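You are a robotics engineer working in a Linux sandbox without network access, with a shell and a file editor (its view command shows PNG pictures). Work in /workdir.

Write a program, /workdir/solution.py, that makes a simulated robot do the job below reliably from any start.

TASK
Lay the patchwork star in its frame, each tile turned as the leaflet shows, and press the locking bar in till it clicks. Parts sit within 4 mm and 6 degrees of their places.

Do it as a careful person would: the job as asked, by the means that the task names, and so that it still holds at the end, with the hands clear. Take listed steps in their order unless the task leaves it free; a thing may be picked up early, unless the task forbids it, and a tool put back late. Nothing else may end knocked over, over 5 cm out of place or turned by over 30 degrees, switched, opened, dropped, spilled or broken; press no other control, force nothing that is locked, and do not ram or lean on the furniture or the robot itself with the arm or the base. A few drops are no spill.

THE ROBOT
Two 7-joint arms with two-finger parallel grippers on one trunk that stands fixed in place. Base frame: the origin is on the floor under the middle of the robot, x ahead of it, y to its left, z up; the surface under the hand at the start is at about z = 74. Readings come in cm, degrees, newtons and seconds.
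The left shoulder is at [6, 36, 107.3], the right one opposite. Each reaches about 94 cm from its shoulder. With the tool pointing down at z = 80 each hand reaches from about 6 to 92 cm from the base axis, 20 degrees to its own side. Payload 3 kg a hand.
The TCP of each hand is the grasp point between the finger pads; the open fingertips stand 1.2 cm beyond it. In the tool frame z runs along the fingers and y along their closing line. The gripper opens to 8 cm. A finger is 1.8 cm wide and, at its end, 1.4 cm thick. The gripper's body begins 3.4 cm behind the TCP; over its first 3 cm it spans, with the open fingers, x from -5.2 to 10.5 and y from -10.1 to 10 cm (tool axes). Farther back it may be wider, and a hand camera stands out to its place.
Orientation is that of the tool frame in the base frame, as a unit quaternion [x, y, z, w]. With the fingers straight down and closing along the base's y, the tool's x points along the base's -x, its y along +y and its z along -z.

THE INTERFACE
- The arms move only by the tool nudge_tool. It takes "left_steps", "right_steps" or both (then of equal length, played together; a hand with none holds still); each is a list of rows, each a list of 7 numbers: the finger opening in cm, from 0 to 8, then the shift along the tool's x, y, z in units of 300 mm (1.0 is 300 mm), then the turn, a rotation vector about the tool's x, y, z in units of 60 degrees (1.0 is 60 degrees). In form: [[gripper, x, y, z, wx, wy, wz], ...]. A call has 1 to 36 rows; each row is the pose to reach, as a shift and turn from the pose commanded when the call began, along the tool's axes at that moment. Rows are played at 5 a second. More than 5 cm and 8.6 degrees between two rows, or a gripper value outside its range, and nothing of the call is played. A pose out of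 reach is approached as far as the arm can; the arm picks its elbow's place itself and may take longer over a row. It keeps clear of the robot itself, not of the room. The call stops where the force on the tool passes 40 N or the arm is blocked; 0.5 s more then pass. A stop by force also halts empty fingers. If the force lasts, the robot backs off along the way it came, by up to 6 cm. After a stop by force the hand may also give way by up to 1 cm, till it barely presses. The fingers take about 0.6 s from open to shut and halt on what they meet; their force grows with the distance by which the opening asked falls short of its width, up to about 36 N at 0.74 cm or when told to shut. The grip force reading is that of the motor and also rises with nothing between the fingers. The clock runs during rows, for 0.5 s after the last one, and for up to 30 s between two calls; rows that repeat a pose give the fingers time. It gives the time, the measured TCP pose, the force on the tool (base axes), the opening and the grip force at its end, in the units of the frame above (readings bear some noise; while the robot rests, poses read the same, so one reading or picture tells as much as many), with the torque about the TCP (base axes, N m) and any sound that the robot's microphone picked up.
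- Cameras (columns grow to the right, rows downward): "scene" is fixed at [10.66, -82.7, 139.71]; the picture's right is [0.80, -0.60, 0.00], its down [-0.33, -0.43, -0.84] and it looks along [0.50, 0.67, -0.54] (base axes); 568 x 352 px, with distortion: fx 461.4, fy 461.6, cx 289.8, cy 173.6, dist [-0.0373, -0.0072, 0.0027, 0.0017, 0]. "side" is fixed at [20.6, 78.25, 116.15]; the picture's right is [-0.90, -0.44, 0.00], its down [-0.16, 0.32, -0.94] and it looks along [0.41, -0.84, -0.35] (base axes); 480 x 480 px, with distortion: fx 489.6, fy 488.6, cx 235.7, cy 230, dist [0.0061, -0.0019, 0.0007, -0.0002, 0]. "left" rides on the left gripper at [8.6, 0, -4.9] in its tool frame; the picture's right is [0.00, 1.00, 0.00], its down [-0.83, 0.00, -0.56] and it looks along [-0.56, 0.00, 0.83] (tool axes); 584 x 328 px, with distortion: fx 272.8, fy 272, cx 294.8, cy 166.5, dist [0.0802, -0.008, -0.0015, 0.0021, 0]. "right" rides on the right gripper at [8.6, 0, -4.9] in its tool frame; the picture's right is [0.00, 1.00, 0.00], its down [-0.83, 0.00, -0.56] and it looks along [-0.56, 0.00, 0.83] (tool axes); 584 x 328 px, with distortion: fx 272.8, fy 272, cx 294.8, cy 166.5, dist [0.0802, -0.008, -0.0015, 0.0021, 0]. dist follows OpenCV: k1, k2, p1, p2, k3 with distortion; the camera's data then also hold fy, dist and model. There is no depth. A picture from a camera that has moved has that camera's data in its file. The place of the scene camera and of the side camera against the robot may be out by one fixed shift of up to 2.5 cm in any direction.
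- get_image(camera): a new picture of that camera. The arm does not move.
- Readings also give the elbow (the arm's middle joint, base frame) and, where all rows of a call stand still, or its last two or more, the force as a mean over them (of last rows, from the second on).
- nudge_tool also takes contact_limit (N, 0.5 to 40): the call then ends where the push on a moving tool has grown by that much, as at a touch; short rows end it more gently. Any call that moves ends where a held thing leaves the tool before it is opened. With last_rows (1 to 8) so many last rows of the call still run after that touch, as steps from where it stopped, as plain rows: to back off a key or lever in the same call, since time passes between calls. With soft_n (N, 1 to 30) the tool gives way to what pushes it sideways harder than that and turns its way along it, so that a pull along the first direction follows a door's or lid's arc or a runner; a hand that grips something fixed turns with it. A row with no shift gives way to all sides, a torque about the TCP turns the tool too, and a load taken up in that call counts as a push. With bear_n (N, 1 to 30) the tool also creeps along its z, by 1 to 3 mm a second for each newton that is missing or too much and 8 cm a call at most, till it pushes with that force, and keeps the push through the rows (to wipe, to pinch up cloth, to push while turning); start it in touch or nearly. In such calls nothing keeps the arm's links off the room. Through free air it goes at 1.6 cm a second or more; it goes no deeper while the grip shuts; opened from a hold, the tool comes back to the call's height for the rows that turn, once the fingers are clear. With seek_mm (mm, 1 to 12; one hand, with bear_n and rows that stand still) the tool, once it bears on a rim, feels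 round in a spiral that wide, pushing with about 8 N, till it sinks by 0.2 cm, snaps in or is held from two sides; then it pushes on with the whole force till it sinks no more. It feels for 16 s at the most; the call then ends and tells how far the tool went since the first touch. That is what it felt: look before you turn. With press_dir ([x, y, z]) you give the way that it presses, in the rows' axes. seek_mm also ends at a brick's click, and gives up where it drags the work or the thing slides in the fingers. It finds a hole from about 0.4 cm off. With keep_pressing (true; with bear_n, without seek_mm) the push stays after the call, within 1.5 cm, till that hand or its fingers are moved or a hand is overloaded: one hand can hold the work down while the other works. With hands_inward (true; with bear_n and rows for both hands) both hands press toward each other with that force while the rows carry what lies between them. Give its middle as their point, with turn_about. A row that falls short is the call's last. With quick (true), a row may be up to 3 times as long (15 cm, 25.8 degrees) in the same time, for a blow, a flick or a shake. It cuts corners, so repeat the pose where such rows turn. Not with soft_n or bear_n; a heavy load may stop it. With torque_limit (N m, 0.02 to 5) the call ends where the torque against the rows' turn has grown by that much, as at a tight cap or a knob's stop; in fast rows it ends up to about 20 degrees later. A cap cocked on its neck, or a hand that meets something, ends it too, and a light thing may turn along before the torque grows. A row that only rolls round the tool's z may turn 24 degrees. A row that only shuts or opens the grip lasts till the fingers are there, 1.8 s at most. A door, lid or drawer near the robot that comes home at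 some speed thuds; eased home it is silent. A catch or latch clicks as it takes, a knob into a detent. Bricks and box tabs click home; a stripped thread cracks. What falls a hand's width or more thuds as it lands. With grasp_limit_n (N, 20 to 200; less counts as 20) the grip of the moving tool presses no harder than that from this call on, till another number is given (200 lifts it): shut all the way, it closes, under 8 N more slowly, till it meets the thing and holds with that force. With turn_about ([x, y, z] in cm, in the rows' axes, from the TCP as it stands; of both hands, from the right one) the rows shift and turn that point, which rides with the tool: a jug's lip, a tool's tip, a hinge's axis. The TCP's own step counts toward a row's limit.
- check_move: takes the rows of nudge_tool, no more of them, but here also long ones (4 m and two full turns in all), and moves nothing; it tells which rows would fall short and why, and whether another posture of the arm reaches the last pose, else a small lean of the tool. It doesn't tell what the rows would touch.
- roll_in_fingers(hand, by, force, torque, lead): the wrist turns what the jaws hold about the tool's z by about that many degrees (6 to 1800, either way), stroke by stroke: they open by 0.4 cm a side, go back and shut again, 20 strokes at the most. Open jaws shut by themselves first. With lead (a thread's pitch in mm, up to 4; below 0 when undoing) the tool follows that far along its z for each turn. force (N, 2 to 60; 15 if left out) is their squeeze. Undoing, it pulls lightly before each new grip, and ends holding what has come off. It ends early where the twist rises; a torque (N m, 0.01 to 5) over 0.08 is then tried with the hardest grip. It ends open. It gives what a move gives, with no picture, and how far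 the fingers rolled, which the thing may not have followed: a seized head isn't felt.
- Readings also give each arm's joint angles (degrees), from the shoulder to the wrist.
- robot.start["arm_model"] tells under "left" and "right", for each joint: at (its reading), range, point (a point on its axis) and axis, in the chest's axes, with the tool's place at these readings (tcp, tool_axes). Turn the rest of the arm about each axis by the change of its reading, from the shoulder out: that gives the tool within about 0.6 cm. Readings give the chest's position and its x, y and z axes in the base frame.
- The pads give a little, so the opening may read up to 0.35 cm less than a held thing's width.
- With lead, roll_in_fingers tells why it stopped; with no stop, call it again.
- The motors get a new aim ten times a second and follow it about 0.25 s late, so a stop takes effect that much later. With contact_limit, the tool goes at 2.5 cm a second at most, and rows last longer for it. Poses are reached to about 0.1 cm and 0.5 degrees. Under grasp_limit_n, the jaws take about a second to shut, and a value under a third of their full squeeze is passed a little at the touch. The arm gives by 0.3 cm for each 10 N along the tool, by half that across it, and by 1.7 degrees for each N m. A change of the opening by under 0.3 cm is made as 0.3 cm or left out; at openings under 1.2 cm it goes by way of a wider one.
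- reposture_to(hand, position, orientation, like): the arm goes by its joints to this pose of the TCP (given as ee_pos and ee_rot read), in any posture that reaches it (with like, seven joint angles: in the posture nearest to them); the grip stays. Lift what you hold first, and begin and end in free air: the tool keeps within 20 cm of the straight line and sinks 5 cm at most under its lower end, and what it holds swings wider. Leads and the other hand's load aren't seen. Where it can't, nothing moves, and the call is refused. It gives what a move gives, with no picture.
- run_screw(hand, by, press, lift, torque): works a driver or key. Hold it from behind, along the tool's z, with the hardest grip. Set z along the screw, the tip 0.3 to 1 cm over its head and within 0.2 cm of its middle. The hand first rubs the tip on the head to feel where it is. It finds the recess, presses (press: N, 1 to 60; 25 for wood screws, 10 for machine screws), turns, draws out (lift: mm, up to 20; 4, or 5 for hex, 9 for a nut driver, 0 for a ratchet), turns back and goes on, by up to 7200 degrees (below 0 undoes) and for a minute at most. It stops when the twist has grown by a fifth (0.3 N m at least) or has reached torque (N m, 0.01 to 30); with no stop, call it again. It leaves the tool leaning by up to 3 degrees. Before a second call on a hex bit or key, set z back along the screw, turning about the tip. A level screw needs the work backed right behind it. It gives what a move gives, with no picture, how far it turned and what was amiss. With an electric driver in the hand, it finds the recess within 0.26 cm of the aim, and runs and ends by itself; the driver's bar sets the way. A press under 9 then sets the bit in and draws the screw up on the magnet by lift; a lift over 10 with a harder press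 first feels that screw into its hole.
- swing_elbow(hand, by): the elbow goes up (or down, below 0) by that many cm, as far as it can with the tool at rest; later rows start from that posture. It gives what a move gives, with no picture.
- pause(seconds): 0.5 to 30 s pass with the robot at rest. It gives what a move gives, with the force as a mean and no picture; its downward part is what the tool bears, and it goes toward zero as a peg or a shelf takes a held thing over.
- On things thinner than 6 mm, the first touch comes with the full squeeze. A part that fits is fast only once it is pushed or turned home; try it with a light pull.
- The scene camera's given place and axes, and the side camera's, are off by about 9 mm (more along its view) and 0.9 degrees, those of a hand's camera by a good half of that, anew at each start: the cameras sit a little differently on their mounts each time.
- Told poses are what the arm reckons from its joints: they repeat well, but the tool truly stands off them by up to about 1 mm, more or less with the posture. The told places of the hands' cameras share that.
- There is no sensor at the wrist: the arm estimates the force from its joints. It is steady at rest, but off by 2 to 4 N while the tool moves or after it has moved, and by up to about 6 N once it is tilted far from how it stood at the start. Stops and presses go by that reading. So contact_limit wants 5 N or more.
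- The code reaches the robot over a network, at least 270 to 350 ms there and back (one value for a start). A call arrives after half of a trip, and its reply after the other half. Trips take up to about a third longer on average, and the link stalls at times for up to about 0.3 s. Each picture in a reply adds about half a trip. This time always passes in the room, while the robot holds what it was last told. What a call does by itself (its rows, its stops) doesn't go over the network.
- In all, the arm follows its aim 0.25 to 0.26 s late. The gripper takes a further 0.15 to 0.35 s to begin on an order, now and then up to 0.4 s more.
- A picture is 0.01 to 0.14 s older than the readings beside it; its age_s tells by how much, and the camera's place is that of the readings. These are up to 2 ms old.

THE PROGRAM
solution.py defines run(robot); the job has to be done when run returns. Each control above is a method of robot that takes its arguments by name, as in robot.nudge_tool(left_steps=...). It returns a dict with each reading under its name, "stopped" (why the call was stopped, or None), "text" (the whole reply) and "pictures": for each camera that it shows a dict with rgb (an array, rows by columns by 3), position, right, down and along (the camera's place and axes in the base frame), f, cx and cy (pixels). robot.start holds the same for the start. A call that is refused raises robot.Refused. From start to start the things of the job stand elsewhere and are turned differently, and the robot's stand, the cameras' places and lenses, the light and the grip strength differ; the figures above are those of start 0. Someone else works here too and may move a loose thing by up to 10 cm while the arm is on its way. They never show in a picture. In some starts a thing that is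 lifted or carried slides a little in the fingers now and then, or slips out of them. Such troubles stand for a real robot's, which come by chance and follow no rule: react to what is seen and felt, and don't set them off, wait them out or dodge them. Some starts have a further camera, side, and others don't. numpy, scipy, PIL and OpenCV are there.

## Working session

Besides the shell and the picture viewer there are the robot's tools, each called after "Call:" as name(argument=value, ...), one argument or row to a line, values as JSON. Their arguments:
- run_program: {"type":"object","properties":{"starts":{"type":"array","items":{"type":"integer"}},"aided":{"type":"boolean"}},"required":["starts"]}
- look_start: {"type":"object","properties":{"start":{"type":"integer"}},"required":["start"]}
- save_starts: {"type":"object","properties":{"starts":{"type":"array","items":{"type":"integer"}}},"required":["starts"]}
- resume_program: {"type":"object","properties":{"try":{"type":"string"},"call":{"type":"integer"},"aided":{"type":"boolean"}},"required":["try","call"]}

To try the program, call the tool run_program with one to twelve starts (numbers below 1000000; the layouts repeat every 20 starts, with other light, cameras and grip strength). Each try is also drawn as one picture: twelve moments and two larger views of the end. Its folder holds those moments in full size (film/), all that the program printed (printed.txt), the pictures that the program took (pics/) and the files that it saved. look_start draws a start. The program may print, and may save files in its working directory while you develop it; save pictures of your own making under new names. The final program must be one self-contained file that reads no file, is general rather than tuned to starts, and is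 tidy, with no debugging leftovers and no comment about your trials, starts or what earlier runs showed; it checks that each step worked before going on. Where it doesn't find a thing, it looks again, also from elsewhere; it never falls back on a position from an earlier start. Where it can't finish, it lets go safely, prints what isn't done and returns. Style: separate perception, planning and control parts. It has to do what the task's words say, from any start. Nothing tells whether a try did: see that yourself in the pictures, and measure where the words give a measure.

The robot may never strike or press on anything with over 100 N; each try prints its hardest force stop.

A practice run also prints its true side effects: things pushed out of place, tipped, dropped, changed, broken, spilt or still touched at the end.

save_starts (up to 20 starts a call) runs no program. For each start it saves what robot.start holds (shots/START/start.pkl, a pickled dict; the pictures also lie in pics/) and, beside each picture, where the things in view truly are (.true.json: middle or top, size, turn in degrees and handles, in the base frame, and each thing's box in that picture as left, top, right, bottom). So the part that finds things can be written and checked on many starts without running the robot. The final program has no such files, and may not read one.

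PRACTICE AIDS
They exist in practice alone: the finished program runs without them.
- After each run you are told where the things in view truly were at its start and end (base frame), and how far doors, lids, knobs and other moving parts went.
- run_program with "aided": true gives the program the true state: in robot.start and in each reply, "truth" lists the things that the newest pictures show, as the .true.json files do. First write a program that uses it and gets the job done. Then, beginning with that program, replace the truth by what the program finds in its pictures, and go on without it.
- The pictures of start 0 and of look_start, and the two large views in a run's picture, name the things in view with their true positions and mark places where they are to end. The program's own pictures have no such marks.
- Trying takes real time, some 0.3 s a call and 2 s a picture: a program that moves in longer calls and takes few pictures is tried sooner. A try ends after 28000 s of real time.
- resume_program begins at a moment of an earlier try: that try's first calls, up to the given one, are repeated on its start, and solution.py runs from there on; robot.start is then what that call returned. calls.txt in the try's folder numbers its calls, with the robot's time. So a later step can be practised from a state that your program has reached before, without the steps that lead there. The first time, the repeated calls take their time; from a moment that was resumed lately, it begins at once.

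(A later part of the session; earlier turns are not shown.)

View /workdir/view/sheet.png

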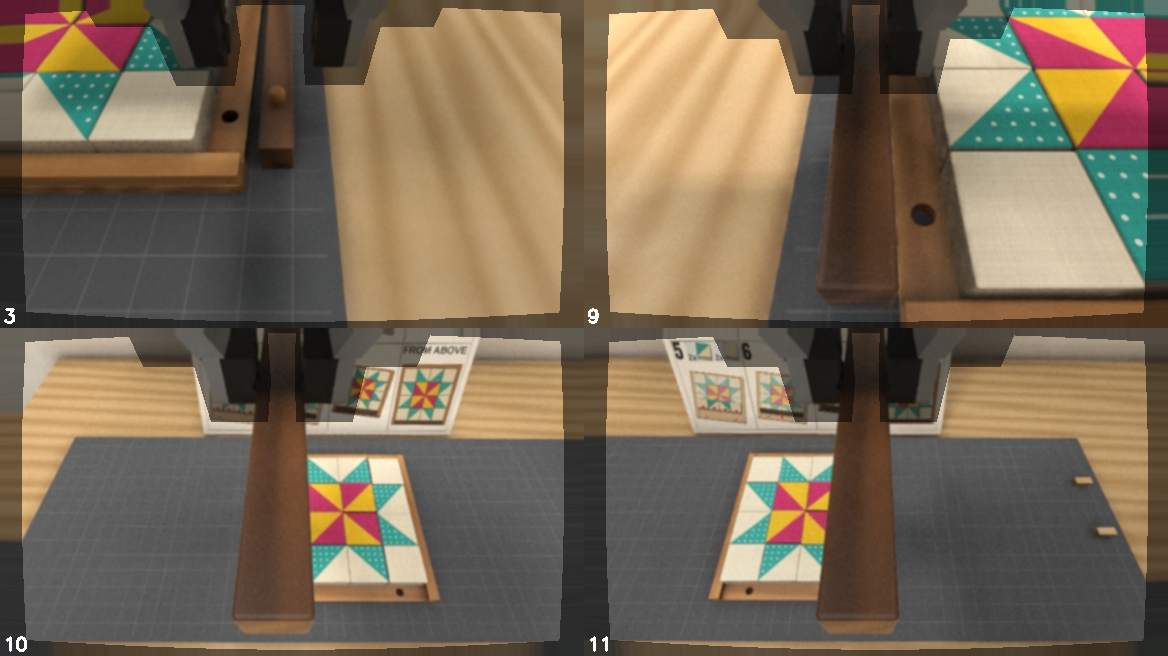

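```bash
cd /workdir; wc -l dev/src/*; cat dev/build.sh; cat dev/src/10_geometry.py dev/src/20_things.py dev/src/30_views.py
```

```text
   147 dev/src/10_geometry.py
    94 dev/src/20_things.py
   388 dev/src/30_views.py
   172 dev/src/32_tiles.py
   105 dev/src/34_frame.py
   136 dev/src/36_bar.py
    70 dev/src/37_calibration.py
   212 dev/src/38_scene.py
    82 dev/src/50_reach.py
   255 dev/src/52_tiles_plan.py
   135 dev/src/54_bar_plan.py
   112 dev/src/70_arm.py
   180 dev/src/72_workplace.py
   235 dev/src/74_tile_layer.py
   229 dev/src/76_bar_fitter.py
    17 dev/src/90_run.py
  2569 total
#!/bin/bash
# build.sh [extra files...]  -> solution.py
cd /workdir
cat dev/src/*.py "$@" | python3 -c "import sys; print(sys.stdin.read().rstrip())" > solution.py
python3 -m py_compile solution.py && wc -l solution.py
"""Lay the patchwork star in its frame and press the locking bar in.

Lengths are in cm and angles in degrees unless noted. A pose is a 4x4 matrix
that takes a thing's own axes to the robot's base frame.
"""
import contextlib
import copy
import itertools
import math
from dataclasses import dataclass, field

import cv2
import numpy as np
from scipy.spatial.transform import Rotation

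# =============================================================================
# Geometry
# =============================================================================
X, Y, Z = np.eye(3)


def unit(v):
    return v / np.maximum(np.linalg.norm(v, axis=-1, keepdims=True), 1e-12)


def rotation(axis, degrees):
    return cv2.Rodrigues(np.asarray(axis, float) * math.radians(degrees))[0]


def pose(position=(0, 0, 0), axes=np.eye(3)):
    matrix = np.eye(4)
    matrix[:3, :3], matrix[:3, 3] = axes, position
    return matrix


def shift(x=0.0, y=0.0, z=0.0):
    return pose((x, y, z))


def turn(axis, degrees):
    return pose(axes=rotation(axis, degrees))


def inverse(p):
    return pose(-p[:3, :3].T @ p[:3, 3], p[:3, :3].T)


def apply(p, points):
    return np.asarray(points, float) @ p[:3, :3].T + p[:3, 3]


def turn_between(a, b):
    """Rotation vector (degrees, in the axes of a) that takes pose a to pose b."""
    return Rotation.from_matrix(a[:3, :3].T @ b[:3, :3]).as_rotvec(degrees=True)


def separation(a, b):
    """Distance and angle between two poses."""
    return np.linalg.norm(a[:3, 3] - b[:3, 3]), np.linalg.norm(turn_between(a, b))


def blend(a, b, share):
    position = a[:3, 3] + share * (b[:3, 3] - a[:3, 3])
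    return pose(position, a[:3, :3] @ rotation(turn_between(a, b), share))


def wrap(degrees, period=360.0):
    return (degrees + period / 2) % period - period / 2


def bearing(direction):
    return math.degrees(math.atan2(direction[1], direction[0]))


def yaw_of(p):
    return math.degrees(math.atan2(p[1, 0] - p[0, 1], p[0, 0] + p[1, 1]))


def tilt_of(p):
    return math.degrees(math.acos(np.clip(p[2, 2], -1, 1)))


def level_pose(position, yaw):
    return pose(position, rotation(Z, yaw))


def tool_down(position, yaw=0.0, lean=0.0):
    """Tool pose with the fingers down. At yaw 0 the camera is on the robot's
    side; a positive lean raises the camera, so that it looks more steeply."""
    return pose(position, rotation(Z, yaw) @ rotation(Y, 180 + lean))


CUBE_CORNERS = np.array(list(itertools.product((-1.0, 1.0), repeat=3)))


@dataclass
class Box:
    pose: np.ndarray
    half: np.ndarray

    @staticmethod
    def spanning(xs, ys, zs):
        low, high = np.sort([xs, ys, zs], axis=1).T
        return Box(pose((low + high) / 2), (high - low) / 2)

    def moved(self, by):
        return Box(by @ self.pose, self.half)

    def corners(self, margin=0.0):
        return apply(self.pose, CUBE_CORNERS * (self.half + margin))

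    def blocks(self, eye, points, margin=0.0):
        """Which lines of sight from the eye to the points pass through the box."""
        into = inverse(self.pose)
        start = apply(into, eye)
        way = apply(into, points) - start
        way = np.where(np.abs(way) < 1e-9, 1e-9, way)
        a, b = (-self.half - margin - start) / way, (self.half + margin - start) / way
        enter, leave = np.minimum(a, b).max(-1), np.maximum(a, b).min(-1)
        return (enter < leave) & (enter < 1) & (leave > 0)


class Solids:
    """Several boxes, stacked for quick distance tests."""

    def __init__(self, boxes):
        self.poses = np.array([box.pose for box in boxes])
        self.halves = np.array([box.half for box in boxes])

    def gap(self, other, at):
        """The least distance to other solids when these stand at a pose (by separating axes)."""
        poses = at @ self.poses
        ways = other.poses[None, :, :3, 3] - poses[:, None, :3, 3]
        local = np.abs(np.einsum("nmk,mkj->nmj", ways, other.poses[:, :3, :3]))
        rough = (local - other.halves).max(-1) - np.linalg.norm(self.halves, axis=1)[:, None]
        i, j = np.nonzero(rough < 3.0)
        if not len(i):
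            return 3.0
        a, b = poses[i, :3, :3], other.poses[j, :3, :3]
        rows_a, rows_b = a.transpose(0, 2, 1), b.transpose(0, 2, 1)
        crossed = np.cross(rows_a[:, :, None], rows_b[:, None]).reshape(-1, 9, 3)
        axes = unit(np.concatenate([rows_a, rows_b, crossed + 1e-6 * Z], axis=1))
        gaps = (np.abs(axes @ ways[i, j, :, None]) - np.abs(axes @ a) @ self.halves[i, :, None]
                - np.abs(axes @ b) @ other.halves[j, :, None])
        return min(float(gaps.max(1).min()), 3.0)


# =============================================================================
# The things of the job and the hand, each in its own axes
# =============================================================================
TABLE_Z = 74.0
MAT_THICKNESS, TRAY_HEIGHT, REST_HEIGHT = 1.0, 3.0, 0.8

# A tile's origin is its middle; its teal or magenta corner lies towards +x +y.
TILE_SIZE, TILE_HEIGHT = 4.4, 1.8
TILE_HALF = np.array([TILE_SIZE, TILE_SIZE, TILE_HEIGHT]) / 2
TILE_COLOURS = {"plain": ("cream", "cream"), "star": ("teal", "cream"),
                "pinwheel": ("magenta", "yellow")}

# The leaflet's pattern, row by row from the far wall and from left to right:
# each tile's kind and the corner in which its teal or magenta half lies.
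FAR_LEFT, NEAR_LEFT, NEAR_RIGHT, FAR_RIGHT = 0, 90, 180, 270
PATTERN = (
    (("plain", FAR_LEFT), ("star", NEAR_LEFT), ("star", NEAR_RIGHT), ("plain", FAR_LEFT)),
    (("star", FAR_RIGHT), ("pinwheel", NEAR_LEFT), ("pinwheel", FAR_LEFT), ("star", FAR_LEFT)),
    (("star", NEAR_RIGHT), ("pinwheel", NEAR_RIGHT), ("pinwheel", FAR_RIGHT), ("star", NEAR_LEFT)),
    (("plain", FAR_LEFT), ("star", FAR_LEFT), ("star", FAR_RIGHT), ("plain", FAR_LEFT)))

# The frame's origin is the middle of the tile field, on its floor; x points
# from the open side to the far wall.
FRAME_INNER, FRAME_OUTER, FRAME_NEAR = 8.96, 10.15, -10.75
FRAME_BASE, FRAME_WALL = 0.8, 0.88
HOLE_X, HOLE_RADIUS = -9.76, 0.44

# The bar's origin is its middle; x runs along it and the pegs point to -z.
BAR_HALF = np.array([8.88, 0.76, 0.9])
PEG_X, PEG_RADIUS, PEG_LENGTH = 6.0, 0.4, 0.6

# The leaflet's origin is the middle of its foot; it leans back towards +x.
LEAFLET_WIDTH, LEAFLET_HEIGHT, LEAFLET_LEAN = 42.0, 29.7, 18.0

CAMERA_MOUNT = pose((8.6, 0.0, -4.9), np.array([[0.0, -0.8267, -0.5626],
                                                [1.0, 0.0, 0.0],
                                                [0.0, -0.5626, 0.8267]]))
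FINGERTIP, FINGER_WIDTH, FINGER_THICKNESS, WIDE_OPEN = 1.2, 1.8, 1.4, 8.0


@dataclass(frozen=True)
class Cell:
    row: int
    column: int
    kind: str
    yaw: float

    def pose(self, pitch=FRAME_INNER / 2):
        """The tile's pose in the frame, with the rows and columns `pitch` apart."""
        first = 0.75 * FRAME_INNER
        return level_pose((first - pitch * self.row, first - pitch * self.column, TILE_HALF[2]), self.yaw)

    def __str__(self):
        return f"the {self.kind} tile of row {self.row + 1}, place {self.column + 1}"


CELLS = [Cell(i, j, *entry) for i, row in enumerate(PATTERN) for j, entry in enumerate(row)]


def frame_boxes(p):
    across, along = (-FRAME_OUTER, FRAME_OUTER), (FRAME_NEAR, FRAME_OUTER)
    wall, height = np.array([FRAME_INNER, FRAME_OUTER]), (0, FRAME_WALL)
    boxes = [Box.spanning(along, across, (-FRAME_BASE, 0)), Box.spanning(wall, across, height),
             Box.spanning(along, wall, height), Box.spanning(along, -wall, height)]
    return [box.moved(p) for box in boxes]


def bar_seats(frame):
    """The bar's two poses when it is pressed home."""
    return [frame @ level_pose((HOLE_X, 0, BAR_HALF[2]), yaw) for yaw in (90, -90)]


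def leaflet_boxes(p):
    sheet = Box.spanning((0, 0.4), (-LEAFLET_WIDTH / 2, LEAFLET_WIDTH / 2), (0, LEAFLET_HEIGHT))
    stand = Box.spanning((3.0, 16.0), (-LEAFLET_WIDTH / 2, LEAFLET_WIDTH / 2), (0, 9.0))
    return [sheet.moved(p @ turn(Y, LEAFLET_LEAN)), stand.moved(p)]


def finger_boxes(gap):
    boxes = []
    for side in (-1, 1):
        inner = side * gap / 2
        boxes.append(Box.spanning((-0.9, 0.9), (inner, inner + side * 1.4), (-0.9, FINGERTIP)))
        boxes.append(Box.spanning((-1.1, 1.1), (inner, inner + side * 2.7), (-3.4, -0.9)))
    return boxes


def hand_boxes(gap):
    return finger_boxes(gap) + [
        Box.spanning((-3.2, 3.2), (-10.3, 10.3), (-10.0, -3.2)),
        Box.spanning((-5.4, 10.7), (-2.8, 2.8), (-10.0, -3.2)),
        Box.spanning((-6.5, 6.5), (-6.5, 6.5), (-30.0, -10.0))]


# =============================================================================
# Perception: pictures, colours and edge fitting
# =============================================================================
def ramp(value, low, high):
    return np.clip((value - low) / (high - low), 0.0, 1.0)


def colour_shares(rgb, light):
    """Soft membership of white-balanced colours in the colours of the job."""
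    r, g, b = (np.maximum(rgb[..., i], 1.0) for i in range(3))
    green, blue, bright = g / r, b / r, g / light
    hue = (g - b) / np.maximum(r - b, 1.0)
    return {
        "teal": ramp(green, 1.15, 1.45) * ramp(b / g, 0.6, 0.75),
        "magenta": ramp(green, 0.58, 0.45) * ramp(b / g, 0.95, 1.2) * ramp(r / light, 0.9, 1.3),
        "yellow": ramp(b / g, 0.50, 0.38) * ramp(green, 0.62, 0.70) * ramp(bright, 1.0, 1.4),
        "cream": (ramp(blue, 0.62, 0.70) * ramp(green, 1.15, 1.05) * ramp(green, 0.78, 0.85)
                  * ramp(bright, 1.45, 2.0)),
        "paper": ramp(blue, 0.68, 0.76) * ramp(green, 1.15, 1.05) * ramp(bright, 1.2, 1.5),
        "mat": (ramp(blue, 0.80, 0.88) * ramp(blue, 1.35, 1.25) * ramp(abs(g * g / (r * b) - 1), 0.2, 0.12)
                * ramp(bright, 1.75, 1.45)),
        "beech": ramp(blue, 0.72, 0.60) * ramp(green, 0.55, 0.62) * ramp(b / g, 0.38, 0.48),
        "walnut": (ramp(hue, 0.50, 0.42) * ramp(hue, -0.1, 0.05) * ramp(blue, 0.88, 0.78)
                   * ramp(r / light, 1.9, 1.5)),
    }


class Camera:
    """What is known of one hand camera: its colour cast and its seat on the mount."""

    def __init__(self):
        self.correction = np.eye(4)
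        self.greys = []

    def balance(self, rgb):
        """White-balance by the grey mat; also gives the mat's brightness in this light."""
        pixels = rgb[:int(0.75 * len(rgb)):4, ::4].reshape(-1, 3)
        r, g, b = np.maximum(pixels, 1.0).T
        grey = (b / r > 0.9) & (b / r < 1.45) & (abs(g * g / (r * b) - 1) < 0.1) & (g > 35) & (g < 150)
        if grey.mean() > 0.2:
            colour = np.median(pixels[grey], axis=0)
            self.greys.append(colour / colour[1])
        cast = np.median(self.greys, axis=0) if self.greys else np.array([0.97, 1.0, 1.03])
        wood = (b / r < 0.7) & (g / r > 0.62) & (g / r < 0.9)
        samples = np.concatenate([g[grey], g[wood] / 1.65])
        light = np.median(samples) if len(samples) > 200 else 80.0
        return (rgb / cast).astype(np.float32), float(light)


class View:
    """An undistorted picture of a hand camera, with the place it was taken from."""

    def __init__(self, picture, camera, gap):
        self.camera = camera
        axes = np.column_stack([picture[k] for k in ("right", "down", "along")])
        self.told = pose(picture["position"], Rotation.from_matrix(axes).as_matrix())
        self.focal = np.array([picture["f"], picture.get("fy", picture["f"])], float)
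        self.centre = np.array([picture["cx"], picture["cy"]], float)
        raw = np.asarray(picture["rgb"], np.float32)
        self.size = raw.shape[1::-1]
        lens = np.eye(3)
        lens[[0, 1], [0, 1]], lens[:2, 2] = self.focal, self.centre
        distortion = np.asarray(picture.get("dist", np.zeros(5)), float)
        us, vs = cv2.initUndistortRectifyMap(lens, distortion, None, lens, self.size, cv2.CV_32FC1)
        balanced, self.light = camera.balance(raw)
        straight = cv2.remap(balanced, us, vs, cv2.INTER_CUBIC, borderMode=cv2.BORDER_REPLICATE)
        self.rgb = cv2.GaussianBlur(straight, (0, 0), 0.7)
        self.inside = ((us > 1) & (us < self.size[0] - 2) & (vs > 1) & (vs < self.size[1] - 2)).astype(np.uint8)
        self.free = self.inside.copy()
        for box in finger_boxes(gap):
            self.hide(box.moved(self.tool), 0.25)

    @property
    def pose(self):
        return self.told @ self.camera.correction

    @property
    def eye(self):
        return self.pose[:3, 3]

    @property
    def tool(self):
        return self.told @ inverse(CAMERA_MOUNT)

    def project(self, points):
        local = apply(inverse(self.pose), points)
        return self.centre + self.focal * local[..., :2] / np.maximum(local[..., 2:], 0.05)

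    def rays(self, pixels):
        """Directions of pixels in the camera's axes."""
        flat = (pixels - self.centre) / self.focal
        return unit(np.concatenate([flat, np.ones_like(flat[..., :1])], axis=-1))

    def outline(self, box, margin):
        return cv2.convexHull(np.clip(self.project(box.corners(margin)), -9e3, 9e3).astype(np.int32))

    def hide(self, box, margin):
        cv2.fillConvexPoly(self.free, self.outline(box, margin), 0)

    def unmasked(self):
        """The same view with the fingers left in, for a look at what they hold."""
        view = copy.copy(self)
        view.free = self.inside
        return view

    def sample(self, pixels, image=None, method=cv2.INTER_LINEAR):
        image = self.rgb if image is None else image
        grid = np.clip(pixels, -9e3, 9e3).astype(np.float32).reshape(-1, pixels.shape[-2], 2)
        return cv2.remap(image, grid, None, method).reshape(pixels.shape[:-1] + image.shape[2:])

    def shows(self, points, blockers=()):
        """Which of the points lie in the picture, behind neither fingers nor blockers."""
        seen = self.sample(self.project(points), self.free, cv2.INTER_NEAREST) > 0
        for box in blockers:
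            seen &= ~box.blocks(self.eye, points)
        return seen

    def colours_at(self, points, shade=1.0):
        return colour_shares(self.sample(self.project(points)), self.light * shade)

    def shade_at(self, point):
        """The share of the light that may be left at a point, the hand being so near."""
        return 0.5 + 0.5 * ramp(np.linalg.norm(point - self.tool[:3, 3]), 6.0, 18.0)

    def pixels_per_cm(self, point):
        return self.focal[0] / np.linalg.norm(point - self.eye)


@dataclass
class Sighting:
    """Points on a thing's edges, each seen to lie in a plane through the camera."""
    view: View
    points: np.ndarray
    normals: np.ndarray
    edge_ids: np.ndarray
    tried: int

    def errors(self, thing_pose):
        """Each point's miss in pixels, and how it changes with the poses of thing and camera."""
        camera = self.view.pose
        placed = apply(thing_pose, self.points)
        local = apply(inverse(camera), placed)
        normals = self.normals * (self.view.focal[0] / np.linalg.norm(local, axis=1))[:, None]
        in_base = normals @ camera[:3, :3].T
        by_thing = np.hstack([in_base, np.cross(placed - thing_pose[:3, 3], in_base)])
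        by_camera = -np.hstack([normals, np.cross(local, normals)])
        return (normals * local).sum(1), by_thing, by_camera


@dataclass
class Edge:
    """A straight edge of a thing. `inward` points into the face that `likeness` rates."""
    start: np.ndarray
    end: np.ndarray
    inward: np.ndarray
    likeness: object


def like_colour(colour):
    scale = 0.12 * np.linalg.norm(colour) + 6.0
    return lambda rgb: scale / (scale + np.linalg.norm(rgb - colour, axis=-1))


def like_share(view, colour):
    return lambda rgb: colour_shares(rgb, view.light)[colour]


def like_face(view, p, points, blockers=()):
    """Likeness to the colour that the view shows at these points of a thing."""
    placed = apply(p, points)
    seen = view.shows(placed, blockers)
    if seen.sum() < 3:
        return None
    return like_colour(np.median(view.sample(view.project(placed[seen])), axis=0))


def box_edges(half, eye):
    """A box's edges as seen from the eye: (start, end, inward, face normal, on the outline)."""
    axes = np.eye(3)
    for run in range(3):
        i, j = (k for k in range(3) if k != run)
        for si, sj in itertools.product((-1, 1), repeat=2):
            middle = si * half[i] * axes[i] + sj * half[j] * axes[j]
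            normals = (si * axes[i], sj * axes[j])
            facing = [unit(eye - middle) @ n for n in normals]
            front = int(np.argmax(facing))
            if facing[front] > 0.1:
                yield (middle - half[run] * axes[run], middle + half[run] * axes[run],
                       -normals[1 - front], normals[front], facing[1 - front] < 0.03)


PROFILE_STEP = 0.5
EDGE_PIECES, PIECE_SAMPLES = 4, 7


def trace_edge(view, thing_pose, edge, reach, blockers=()):
    """Look for an edge within `reach` pixels of where the pose puts it.

    Gives how many pieces of it were in sight, and for each piece that was
    found the point on the thing and the plane in which the camera sees it.
    """
    shares = np.linspace(0.1, 0.9, EDGE_PIECES * PIECE_SAMPLES)
    own = edge.start + shares[:, None] * (edge.end - edge.start)
    points = apply(thing_pose, own)
    pixels = view.project(points)
    seen = view.shows(points, blockers)
    whole = seen.reshape(EDGE_PIECES, -1).all(1)
    if not whole.any():
        return 0, []
    first, last = np.flatnonzero(seen)[[0, -1]]
    along = unit(pixels[last] - pixels[first])
    outward = np.array([along[1], -along[0]])
    inner = view.project(apply(thing_pose, own[first] + 0.2 * edge.inward))
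    if (inner - pixels[first]) @ outward > 0:
        outward = -outward

    span = int((reach + 4.5) / PROFILE_STEP)
    offsets = np.arange(-span, span + 1) * PROFILE_STEP
    grid = pixels[:, None] + offsets[:, None] * outward
    like = edge.likeness(view.sample(grid))
    fall = np.zeros_like(like)
    fall[:, 4:-4] = like[:, :-8] - like[:, 8:]
    fall *= view.sample(grid, view.free, cv2.INTER_NEAREST) * seen[:, None]
    ends = np.arange(9, len(offsets) - 9)
    place = np.clip((np.arange(len(own)) - first) / (last - first), 0, 1)
    lines = ends[:, None, None] * (1 - place) + ends[None, :, None] * place
    scores = fall[np.arange(len(own)), np.rint(lines).astype(int)].sum(-1) / seen.sum()
    best = np.unravel_index(np.argmax(scores), scores.shape)
    if scores[best] < 0.08:
        return whole.sum(), []

    coarse = pixels + ((lines[best] - span) * PROFILE_STEP)[:, None] * outward
    near = np.arange(-8, 9) * PROFILE_STEP
    profiles = view.sample(coarse[:, None] + near[:, None] * outward)
    profiles = np.median(profiles.reshape(EDGE_PIECES, PIECE_SAMPLES, len(near), 3), axis=1)
    steep = np.linalg.norm(profiles[:, 3:] - profiles[:, :-3], axis=-1)
    direction = view.pose[:3, :3].T @ thing_pose[:3, :3] @ (edge.end - edge.start)
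    found = []
    for piece in np.flatnonzero(whole):
        peak = 1 + np.argmax(steep[piece, 1:-1])
        before, top, after = steep[piece, peak - 1:peak + 2]
        if top < 5.0 or top < max(before, after):
            continue
        fraction = 0.5 * (before - after) / min(before - 2 * top + after, -1e-6)
        middle = piece * PIECE_SAMPLES + PIECE_SAMPLES // 2
        pixel = coarse[middle] + (near[0] + (peak + 1.5 + fraction) * PROFILE_STEP) * outward
        found.append((own[middle], unit(np.cross(view.rays(pixel), direction))))
    return whole.sum(), found


def sight(view, thing_pose, edges, reach_cm, blockers=()):
    reach = np.clip(reach_cm * view.pixels_per_cm(thing_pose[:3, 3]), 2.0, 18.0)
    points, normals, ids, tried = [], [], [], 0
    for number, edge in enumerate(edges):
        pieces, found = trace_edge(view, thing_pose, edge, reach, blockers)
        tried += pieces
        for point, normal in found:
            points.append(point)
            normals.append(normal)
            ids.append(number)
    return Sighting(view, np.reshape(points, (-1, 3)), np.reshape(normals, (-1, 3)),
                    np.array(ids, int), tried)


def stepped(p, step):
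    """A pose shifted by step[:3] and turned about its origin by step[3:] (radians)."""
    return pose(p[:3, 3] + step[:3], cv2.Rodrigues(step[3:])[0] @ p[:3, :3])


def offset_from(prior, p):
    return np.concatenate([p[:3, 3] - prior[:3, 3],
                           Rotation.from_matrix(p[:3, :3] @ prior[:3, :3].T).as_rotvec()])


def stiffness(spread):
    """Weights of a prior with these spreads (cm along, degrees about the base axes)."""
    return np.diag(1.0 / np.concatenate([spread[:3], np.radians(spread[3:])]) ** 2)


PIXEL_NOISE = 0.35
FREE = np.array([3.0, 3.0, 1.0, 25.0, 25.0, 40.0])
FLAT = np.array([3.0, 3.0, 0.02, 0.05, 0.05, 40.0])


def robust_weights(errors, width):
    return 1.0 / (1.0 + (errors / width) ** 2) / PIXEL_NOISE ** 2


def solve_pose(start, sightings, prior, weights):
    """The pose that best explains the sightings, held loosely to a prior pose."""
    p = start
    for width in (6.0, 3.0, 1.5, 1.0, 0.8, 0.8):
        normal, slope = weights.copy(), weights @ offset_from(prior, p)
        for sighting in sightings:
            errors, jacobian, _ = sighting.errors(p)
            weighted = jacobian.T * robust_weights(errors, width)
            normal += weighted @ jacobian
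            slope += weighted @ errors
        p = stepped(p, -np.linalg.solve(normal, slope))
    return p


@dataclass
class Fit:
    pose: np.ndarray
    sightings: list

    def misses(self):
        return np.abs(np.concatenate([s.errors(self.pose)[0] for s in self.sightings] + [[]]))

    def hits(self):
        return int((self.misses() < 1.2).sum())

    def support(self):
        """The share of the edges in sight that were found where the pose puts them."""
        return self.hits() / max(sum(s.tried for s in self.sightings), 1)


def fit_edges(views, start, edges_of, spread, reaches, blockers=()):
    """Fit a thing's pose to its edges, narrowing the search from round to round."""
    weights = stiffness(spread) if np.ndim(spread) == 1 else spread
    p, sightings = start, []
    for reach in reaches:
        sightings = [sight(view, p, edges_of(view, p), reach, blockers) for view in views]
        p = solve_pose(p, sightings, start, weights)
    return Fit(p, sightings)


class Plan:
    """A level plane of the room as a picture: rows run along x, columns along y."""

    def __init__(self, xs, ys, z, cell):
        self.cell = cell
        gx, gy = np.meshgrid(np.arange(*xs, cell), np.arange(*ys, cell), indexing="ij")
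        self.points = np.stack([gx, gy, np.full_like(gx, z)], axis=-1)

    def shares(self, view, blockers=(), steepest=62.0):
        """Colour shares on the plane, and where the view shows it from well above."""
        seen = view.shows(self.points, blockers)
        seen &= unit(view.eye - self.points)[..., 2] > math.cos(math.radians(steepest))
        shares = view.colours_at(self.points)
        return {k: (v * seen).astype(np.float32) for k, v in shares.items()}, seen.astype(np.float32)

    def mosaic(self, views, colour, blockers=(), steepest=62.0):
        """One colour's share on the plane as the mean over views, and where any view shows it."""
        total, count = np.zeros((2,) + self.points.shape[:2], np.float32)
        for view in views:
            shares, seen = self.shares(view, blockers, steepest)
            total += shares[colour]
            count += seen
        return total / np.maximum(count, 1), (count > 0).astype(np.float32)

    def patches(self, share, narrowest):
        """The pose and half sizes of the rectangle round each patch of a colour, the largest first."""
        kernel = np.ones((2 * int(narrowest / self.cell) + 1,) * 2, np.uint8)
        mask = cv2.morphologyEx((share > 0.5).astype(np.uint8), cv2.MORPH_OPEN, kernel)
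        _, labels, stats, _ = cv2.connectedComponentsWithStats(mask)
        for label in 1 + np.argsort(-stats[1:, cv2.CC_STAT_AREA]):
            points = self.points[labels == label]
            middle, size, angle = cv2.minAreaRect(points[:, :2].astype(np.float32))
            yield level_pose((*middle, points[0, 2]), angle), (np.array(size) + self.cell) / 2

    def best_match(self, mosaic, radius, yaws, stencils):
        """The level pose at which the colour best fills one stencil and avoids another."""
        share, seen = mosaic
        best = (0.0, None)
        for yaw in yaws:
            inside, outside = stencils(*self.stencil_axes(radius, yaw))
            score = (mean_under(share, inside) / np.maximum(mean_under(seen, inside), 0.7)
                     - mean_under(share, outside) / np.maximum(mean_under(seen, outside), 0.3))
            cell = np.unravel_index(np.argmax(score), score.shape)
            if score[cell] > best[0]:
                best = (score[cell], level_pose(self.points[cell], yaw))
        return best

    def stencil_axes(self, radius, yaw):
        """The coordinates of a square stencil's cells in axes turned by yaw."""
        steps = np.arange(-int(radius / self.cell), int(radius / self.cell) + 1) * self.cell
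        gx, gy = np.meshgrid(steps, steps, indexing="ij")
        c, s = math.cos(math.radians(yaw)), math.sin(math.radians(yaw))
        return c * gx + s * gy, c * gy - s * gx


def mean_under(image, stencil):
    kernel = stencil.astype(np.float32) / stencil.sum()
    return cv2.filter2D(image, -1, kernel, borderType=cv2.BORDER_CONSTANT)
```

```bash
cd /workdir; cat dev/src/34_frame.py dev/src/38_scene.py
```

```text
# =============================================================================
# Perception: frame, leaflet, mat, tray and rests
# =============================================================================
def frame_lines():
    """The top edges of the walls and the floor's open edge: (start, end, inward)."""
    near, inner, outer, top = FRAME_NEAR, FRAME_INNER, FRAME_OUTER, FRAME_WALL
    lines = [((outer, -outer, top), (outer, outer, top), -X),
             ((inner, -inner, top), (inner, inner, top), X),
             ((near, -inner, 0), (near, 0, 0), X), ((near, 0, 0), (near, inner, 0), X)]
    for side in (-1, 1):
        for a, b in ((near, 0), (0, inner)):
            lines.append(((a, side * outer, top), (b, side * outer, top), -side * Y))
            lines.append(((a, side * inner, top), (b, side * inner, top), side * Y))
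        lines.append(((near, side * inner, top), (near, side * outer, top), X))
    return [(np.array(a, float), np.array(b, float), inward) for a, b, inward in lines]


def hole_lines(y):
    """A hole's rim as a ring of short edges."""
    ring = [(HOLE_X, y, 0) + 1.04 * HOLE_RADIUS * rotation(Z, angle) @ X for angle in range(0, 361, 45)]
    return [(a, b, unit((a + b) / 2 - (HOLE_X, y, 0))) for a, b in zip(ring, ring[1:])]


def frame_edges(blockers):
    def edges_of(view, p):
        edges, lines = [], frame_lines()
        for y in (-PEG_X, PEG_X):
            if view.pixels_per_cm(apply(p, (HOLE_X, y, 0))) > 22:
                lines += hole_lines(y)
        for start, end, inward in lines:
            beside = np.linspace(start, end, 12)[1:-1] + 0.4 * inward
            likeness = like_face(view, p, beside, blockers)
            if likeness:
                edges.append(Edge(start, end, inward, likeness))
        return edges
    return edges_of


def spot_frame(views, xs, ys, floor_z, blockers=()):
    """The frame's rough pose: a square of wood with the mat all round it."""
    plan = Plan(xs, ys, floor_z + FRAME_WALL / 2, 0.35)

    def stencils(a, b):
        beyond = np.maximum(np.maximum(a, abs(b)) - FRAME_OUTER, FRAME_NEAR - a)
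        return (beyond < 0) & (beyond > -1.3), (beyond > 0.2) & (beyond < 1.6)

    score, p = plan.best_match(plan.mosaic(views, "beech", blockers), 17.0, np.arange(-30, 31, 2), stencils)
    return p @ shift(z=-FRAME_WALL / 2) if score > 0.45 else None


def fit_frame(views, start, spread=FLAT, reaches=(0.5, 0.25, 0.1), blockers=()):
    return fit_edges(views, start, frame_edges(blockers), spread, reaches, blockers)


def find_leaflet(views, xs, ys, table_z):
    """The leaflet's pose, from the foot line of its paper and then its side edges."""
    plan = Plan(xs, ys, table_z + MAT_THICKNESS, 0.5)
    half = LEAFLET_WIDTH / 2

    def stencils(a, b):
        before = (a < -0.5) & (a > -2.5) & (abs(b) < half)
        beside = (a > -0.5) & (a < 2.0) & (abs(b) > half + 0.5) & (abs(b) < half + 6)
        return (a > 0) & (a < 1.5) & (abs(b) < half), before | beside

    score, p = plan.best_match(plan.mosaic(views, "paper"), 28.0, np.arange(-20, 21, 2), stencils)
    if score < 0.45:
        return None

    def edges_of(view, _):
        up = rotation(Y, LEAFLET_LEAN) @ Z
        return [Edge(side * half * Y + low * up, side * half * Y + (low + 7) * up, -side * Y,
                     like_share(view, "paper")) for side in (-1, 1) for low in (1, 8)]

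    spread = np.array([0.5, 1.0, 0.02, 0.05, 0.05, 1.5])
    return fit_edges(views, p @ shift(x=0.7, z=-MAT_THICKNESS), edges_of, spread, (1.5, 0.6)).pose


def upright_box(patch, height, margin=0.0):
    """The box of a given height whose top is a patch."""
    return Box(patch[0] @ shift(z=-height / 2), np.append(patch[1] + margin, height / 2))


def find_mat(views, xs, ys, table_z, blockers=()):
    plan = Plan(xs, ys, table_z + MAT_THICKNESS, 0.25)
    patch = next(plan.patches(plan.mosaic(views, "mat", blockers, 50.0)[0], 0.6), None)
    return patch and upright_box(patch, MAT_THICKNESS)


def find_tray(views, xs, ys, table_z, blockers=()):
    plan = Plan(xs, ys, table_z + TRAY_HEIGHT / 2, 0.5)
    patch = next(plan.patches(plan.mosaic(views, "magenta", blockers)[0], 2.5), None)
    return patch and upright_box(patch, TRAY_HEIGHT, 1.2).moved(shift(z=TRAY_HEIGHT / 2))


def find_rests(views, mat, known):
    """The small blocks on the mat that are none of the known things: the bar's rests."""
    corners = mat.corners()
    xs, ys, zs = np.stack([corners.min(0), corners.max(0)], axis=1)
    plan = Plan(xs, ys, zs[1] + REST_HEIGHT, 0.2)
    grey, seen = plan.mosaic(views, "mat", [Box(box.pose, box.half + 0.3) for box in known], 45.0)
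    on_mat = (abs(apply(inverse(mat.pose), plan.points)) < mat.half - 0.6)[..., :2].all(-1)
    return [upright_box(patch, REST_HEIGHT, 0.1) for patch in plan.patches((1 - grey) * seen * on_mat, 0.3)
            if 0.45 < patch[1].min() and patch[1].max() < 2.2]


# =============================================================================
# Perception: the scene as the pictures have shown it so far
# =============================================================================
SEARCH_XS, SEARCH_YS = (30.0, 105.0), (-80.0, 65.0)
TRACKING = np.array([0.6, 0.6, 0.3, 4.0, 4.0, 8.0])
FRAME_TRACKING = np.array([0.2, 0.2, 0.02, 0.05, 0.05, 0.6])
FRAME_FLOOR = Box.spanning((FRAME_NEAR, FRAME_INNER), (-FRAME_INNER, FRAME_INNER), (-FRAME_BASE, 0))


def window(point, radius):
    return (point[0] - radius, point[0] + radius), (point[1] - radius, point[1] + radius)


class Scene:
    def __init__(self):
        self.table_z = TABLE_Z
        self.frame = self.leaflet = self.mat = self.tray = self.bar = None
        self.rests = []
        self.loose = []
        self.laid = {}

    @property
    def tile_top_z(self):
        return self.table_z + MAT_THICKNESS + TILE_HEIGHT

    @property
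    def floor_z(self):
        return self.table_z + MAT_THICKNESS + FRAME_BASE

    def laid_boxes(self):
        return [Box(self.frame @ p, TILE_HALF) for p in self.laid.values()]

    def leaflet_boxes(self):
        return [] if self.leaflet is None else leaflet_boxes(self.leaflet)

    def screens(self):
        """What hides the table from the cameras, and may itself look like tiles."""
        return self.leaflet_boxes() + self.laid_boxes()

    def blockers(self):
        bar = [] if self.bar is None else [Box(self.bar.pose, BAR_HALF + 0.2)]
        return self.screens() + bar + [tile.box() for tile in self.loose]

    def bar_screens(self):
        """What hides the bar; the dark gap beside the laid tiles passes for its wood and is left out too."""
        wider = [Box(box.pose, box.half + (0.35, 0.35, 0.2)) for box in self.screens()]
        return wider + [tile.box() for tile in self.loose]

    def room(self, without=None, more=()):
        """Everything that a hand has to keep clear of."""
        boxes = [Box.spanning((0, 200), (-200, 200), (self.table_z - 10, self.table_z)), *self.rests, *more]
        boxes += [box for box in (self.mat, self.tray) if box is not None]
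        boxes += [Box(box.pose, box.half + 0.6) for box in self.leaflet_boxes()]
        if self.frame is not None:
            boxes += frame_boxes(self.frame) + self.laid_boxes()
        if self.bar is not None:
            boxes += self.bar.pegs() if without is self.bar else self.bar.boxes()
        return Solids(boxes + [tile.box() for tile in self.loose if tile is not without])

    def ground(self, point, radius=0.0):
        """The height of the level surface under a disc; None where it spans a step."""
        for box, rim in ((FRAME_FLOOR.moved(self.frame), FRAME_OUTER - FRAME_INNER), (self.mat, 0.0)):
            beyond = (abs(apply(inverse(box.pose), point)) - box.half)[:2].max()
            if beyond <= -radius:
                return box.pose[2, 3] + box.half[2]
            if beyond < radius + rim:
                return None
        return self.table_z

    def find_frame(self, views):
        rough = spot_frame(views, SEARCH_XS, (-45, 45), self.floor_z)
        if rough is not None:
            self.frame = rough
            self.frame = fit_frame(views, rough, reaches=(1.0, 0.5, 0.25, 0.1), blockers=self.blockers()).pose
        return rough is not None

    def find_fixtures(self, views):
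        """Find the frame, the leaflet, the mat and the tray; tells whether frame and mat are known."""
        if not self.find_frame(views):
            return False
        x, y = self.frame[:2, 3]
        leaflet = find_leaflet(views, (x + 8, x + 28), (y - 45, y + 45), self.table_z)
        self.leaflet = self.leaflet if leaflet is None else leaflet
        self.mat = find_mat(views, SEARCH_XS, SEARCH_YS, self.table_z, self.screens()) or self.mat
        self.tray = find_tray(views, SEARCH_XS, SEARCH_YS, self.table_z, self.screens()) or self.tray
        return self.mat is not None

    def find_rests(self, views):
        self.rests = find_rests(views, self.mat, self.blockers() + frame_boxes(self.frame))

    def find_bar(self, views, xs=SEARCH_XS, ys=SEARCH_YS):
        """Find the bar on the table, in the frame or on the tiles; tells whether its whole pose is known."""
        heights = [self.table_z + 2.0] + ([self.floor_z + 1.4, self.floor_z + 2.6] if self.laid else [])
        spots = [p for p in (spot_bar(views, xs, ys, z, self.leaflet_boxes()) for z in heights) if p is not None]
        seat = bar_seats(self.frame)[0] @ shift(z=0.2)
        starts = spots + ([self.bar.pose] if self.bar else [])
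        starts += [seat] if any(separation(p, seat)[0] < 3.0 for p in starts) else []
        fit = locate_bar(views, starts, self.bar_screens())
        self.bar = Bar(fit.pose) if fit else Bar(spots[0]) if spots else None
        return fit is not None

    def find_tiles(self, views, cameras):
        """Find the loose tiles in many views and, by them, the seats of the cameras."""
        sightings = gather_tiles(views, SEARCH_XS, SEARCH_YS, self.tile_top_z, self.screens())
        sightings = {tile: seen for tile, seen in sightings.items() if self.is_plausible(tile)}
        if cameras:
            self.table_z = calibrate(sightings, cameras, self.table_z)
        self.loose = list(sightings)
        for tile in self.loose:
            if len(sightings[tile]) == 1 or not cameras:
                self.settle(tile, sightings[tile][0].view)

    def is_plausible(self, tile):
        return -0.9 < tile.pose[2, 3] - TILE_HALF[2] - self.table_z < 6.0 and tilt_of(tile.pose) < 55

    def settle(self, tile, view):
        """One view leaves a tile's distance unsure: bring it to rest on what is under it."""
        middle = tile.pose[:3, 3]
        way = (middle - view.eye) / (middle - view.eye)[2]
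        ground = self.ground(middle)
        if ground is not None and tilt_of(tile.pose) < 6 and abs(ground + TILE_HALF[2] - middle[2]) < 0.8:
            flat = level_pose(middle + way * (ground + TILE_HALF[2] - middle[2]), yaw_of(tile.pose))
            fit = fit_tile(view, Tile(tile.kind, flat), FLAT, (0.3, 0.15))
            if fit.support() > 0.85:
                tile.pose = fit.pose
                return
        corners = tile.box().corners()
        lowest = corners[np.argmin(corners[:, 2])]
        ground = self.ground(lowest, 0.6)
        if ground is not None and tilt_of(tile.pose) > 8 and abs(ground - lowest[2]) < 0.6:
            tile.pose = shift(*(way * (ground - lowest[2]))) @ tile.pose

    def track_tile(self, tile, view):
        """Bring a tile's pose up to date; False if the view doesn't show it there."""
        for spread in (FLAT, TRACKING) if tilt_of(tile.pose) < 0.5 else (TRACKING,):
            fit = fit_tile(view, tile, spread)
            if confirms(view, tile.kind, fit):
                tile.pose = fit.pose
                if spread is not FLAT:
                    self.settle(tile, view)
                return True
        return False

    def update_tiles(self, view, around, radius):
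        """Bring the loose tiles near a point up to date with a view."""
        unseen, seen = [], []
        for tile in list(self.loose):
            near = np.linalg.norm((tile.pose[:3, 3] - around)[:2]) < radius
            if not near or not shows_tile(view, tile.pose, self.screens()):
                unseen.append(tile)
            elif self.track_tile(tile, view):
                seen.append(tile)
            else:
                self.loose.remove(tile)
        known = self.screens() + [tile.box() for tile in seen]
        found = [tile for tile, _ in detect_tiles(view, *window(around, radius + 4), self.tile_top_z, known)]
        for tile in filter(self.is_plausible, found + self.tiles_on_top(view)):
            def distance(other):
                return np.linalg.norm((other.pose - tile.pose)[:3, 3])
            if any(distance(other) < 1.7 for other in seen):
                continue
            self.settle(tile, view)
            rivals = [other for other in unseen if other in self.loose
                      and (distance(other) < 3.0 or other.kind == tile.kind and self.missing(tile.kind) <= 0)]
            if rivals:
                self.loose.remove(min(rivals, key=distance))
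            self.loose.append(tile)
            seen.append(tile)

    def tiles_on_top(self, view):
        """Missing tiles that have come to lie on the laid ones, or lean on them."""
        if not self.laid or all(self.missing(kind) <= 0 for kind in TILE_COLOURS):
            return []
        found = detect_tiles(view, *window(self.frame[:3, 3], FRAME_OUTER + 5), self.floor_z + 1.7 * TILE_HEIGHT)
        return [tile for tile, _ in found
                if self.missing(tile.kind) > 0 and tile.pose[2, 3] > self.floor_z + TILE_HALF[2] + 0.6]

    def missing(self, kind):
        """How many tiles of a kind are neither laid nor known to lie about."""
        return (sum(cell.kind == kind and cell not in self.laid for cell in CELLS)
                - sum(tile.kind == kind for tile in self.loose))

    def track_frame(self, views, usual=FRAME_TRACKING):
        """Refine the frame's pose; False if the views show that it isn't there any more."""
        start = level_pose((*self.frame[:2, 3], self.floor_z), yaw_of(self.frame))
        for spread, reaches in ((usual, (0.3, 0.12)), (FLAT, (1.0, 0.5, 0.25, 0.12))):
            fit = fit_frame(views, start, spread, reaches, self.blockers())
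            if sum(sighting.tried for sighting in fit.sightings) < 8:
                return True
            if fit.support() > 0.6:
                self.frame = level_pose((*fit.pose[:2, 3], self.floor_z), yaw_of(fit.pose))
                return True
        return fit.support() > 0.45

    def add_laid(self, cell, p):
        self.laid[cell] = p
        self.loose = [tile for tile in self.loose if separation(tile.pose, self.frame @ p)[0] > 1.7]

    def take_back(self, first):
        """Count the laid tiles from a cell on as loose again."""
        for cell in CELLS[CELLS.index(first):]:
            if cell in self.laid:
                self.loose.append(Tile(cell.kind, self.frame @ self.laid.pop(cell)))

    def measure_laid(self, view, cell, expected):
        """A tile's pose in the frame, looked for near an expected one; None if it isn't there."""
        fit = fit_tile(view, Tile(cell.kind, self.frame @ expected), FLAT, (0.7, 0.3, 0.12))
        if fit.hits() >= 6 and (print_match(view, cell.kind, fit.pose) or 0) > 0.55:
            return inverse(self.frame) @ fit.pose
        return None
```

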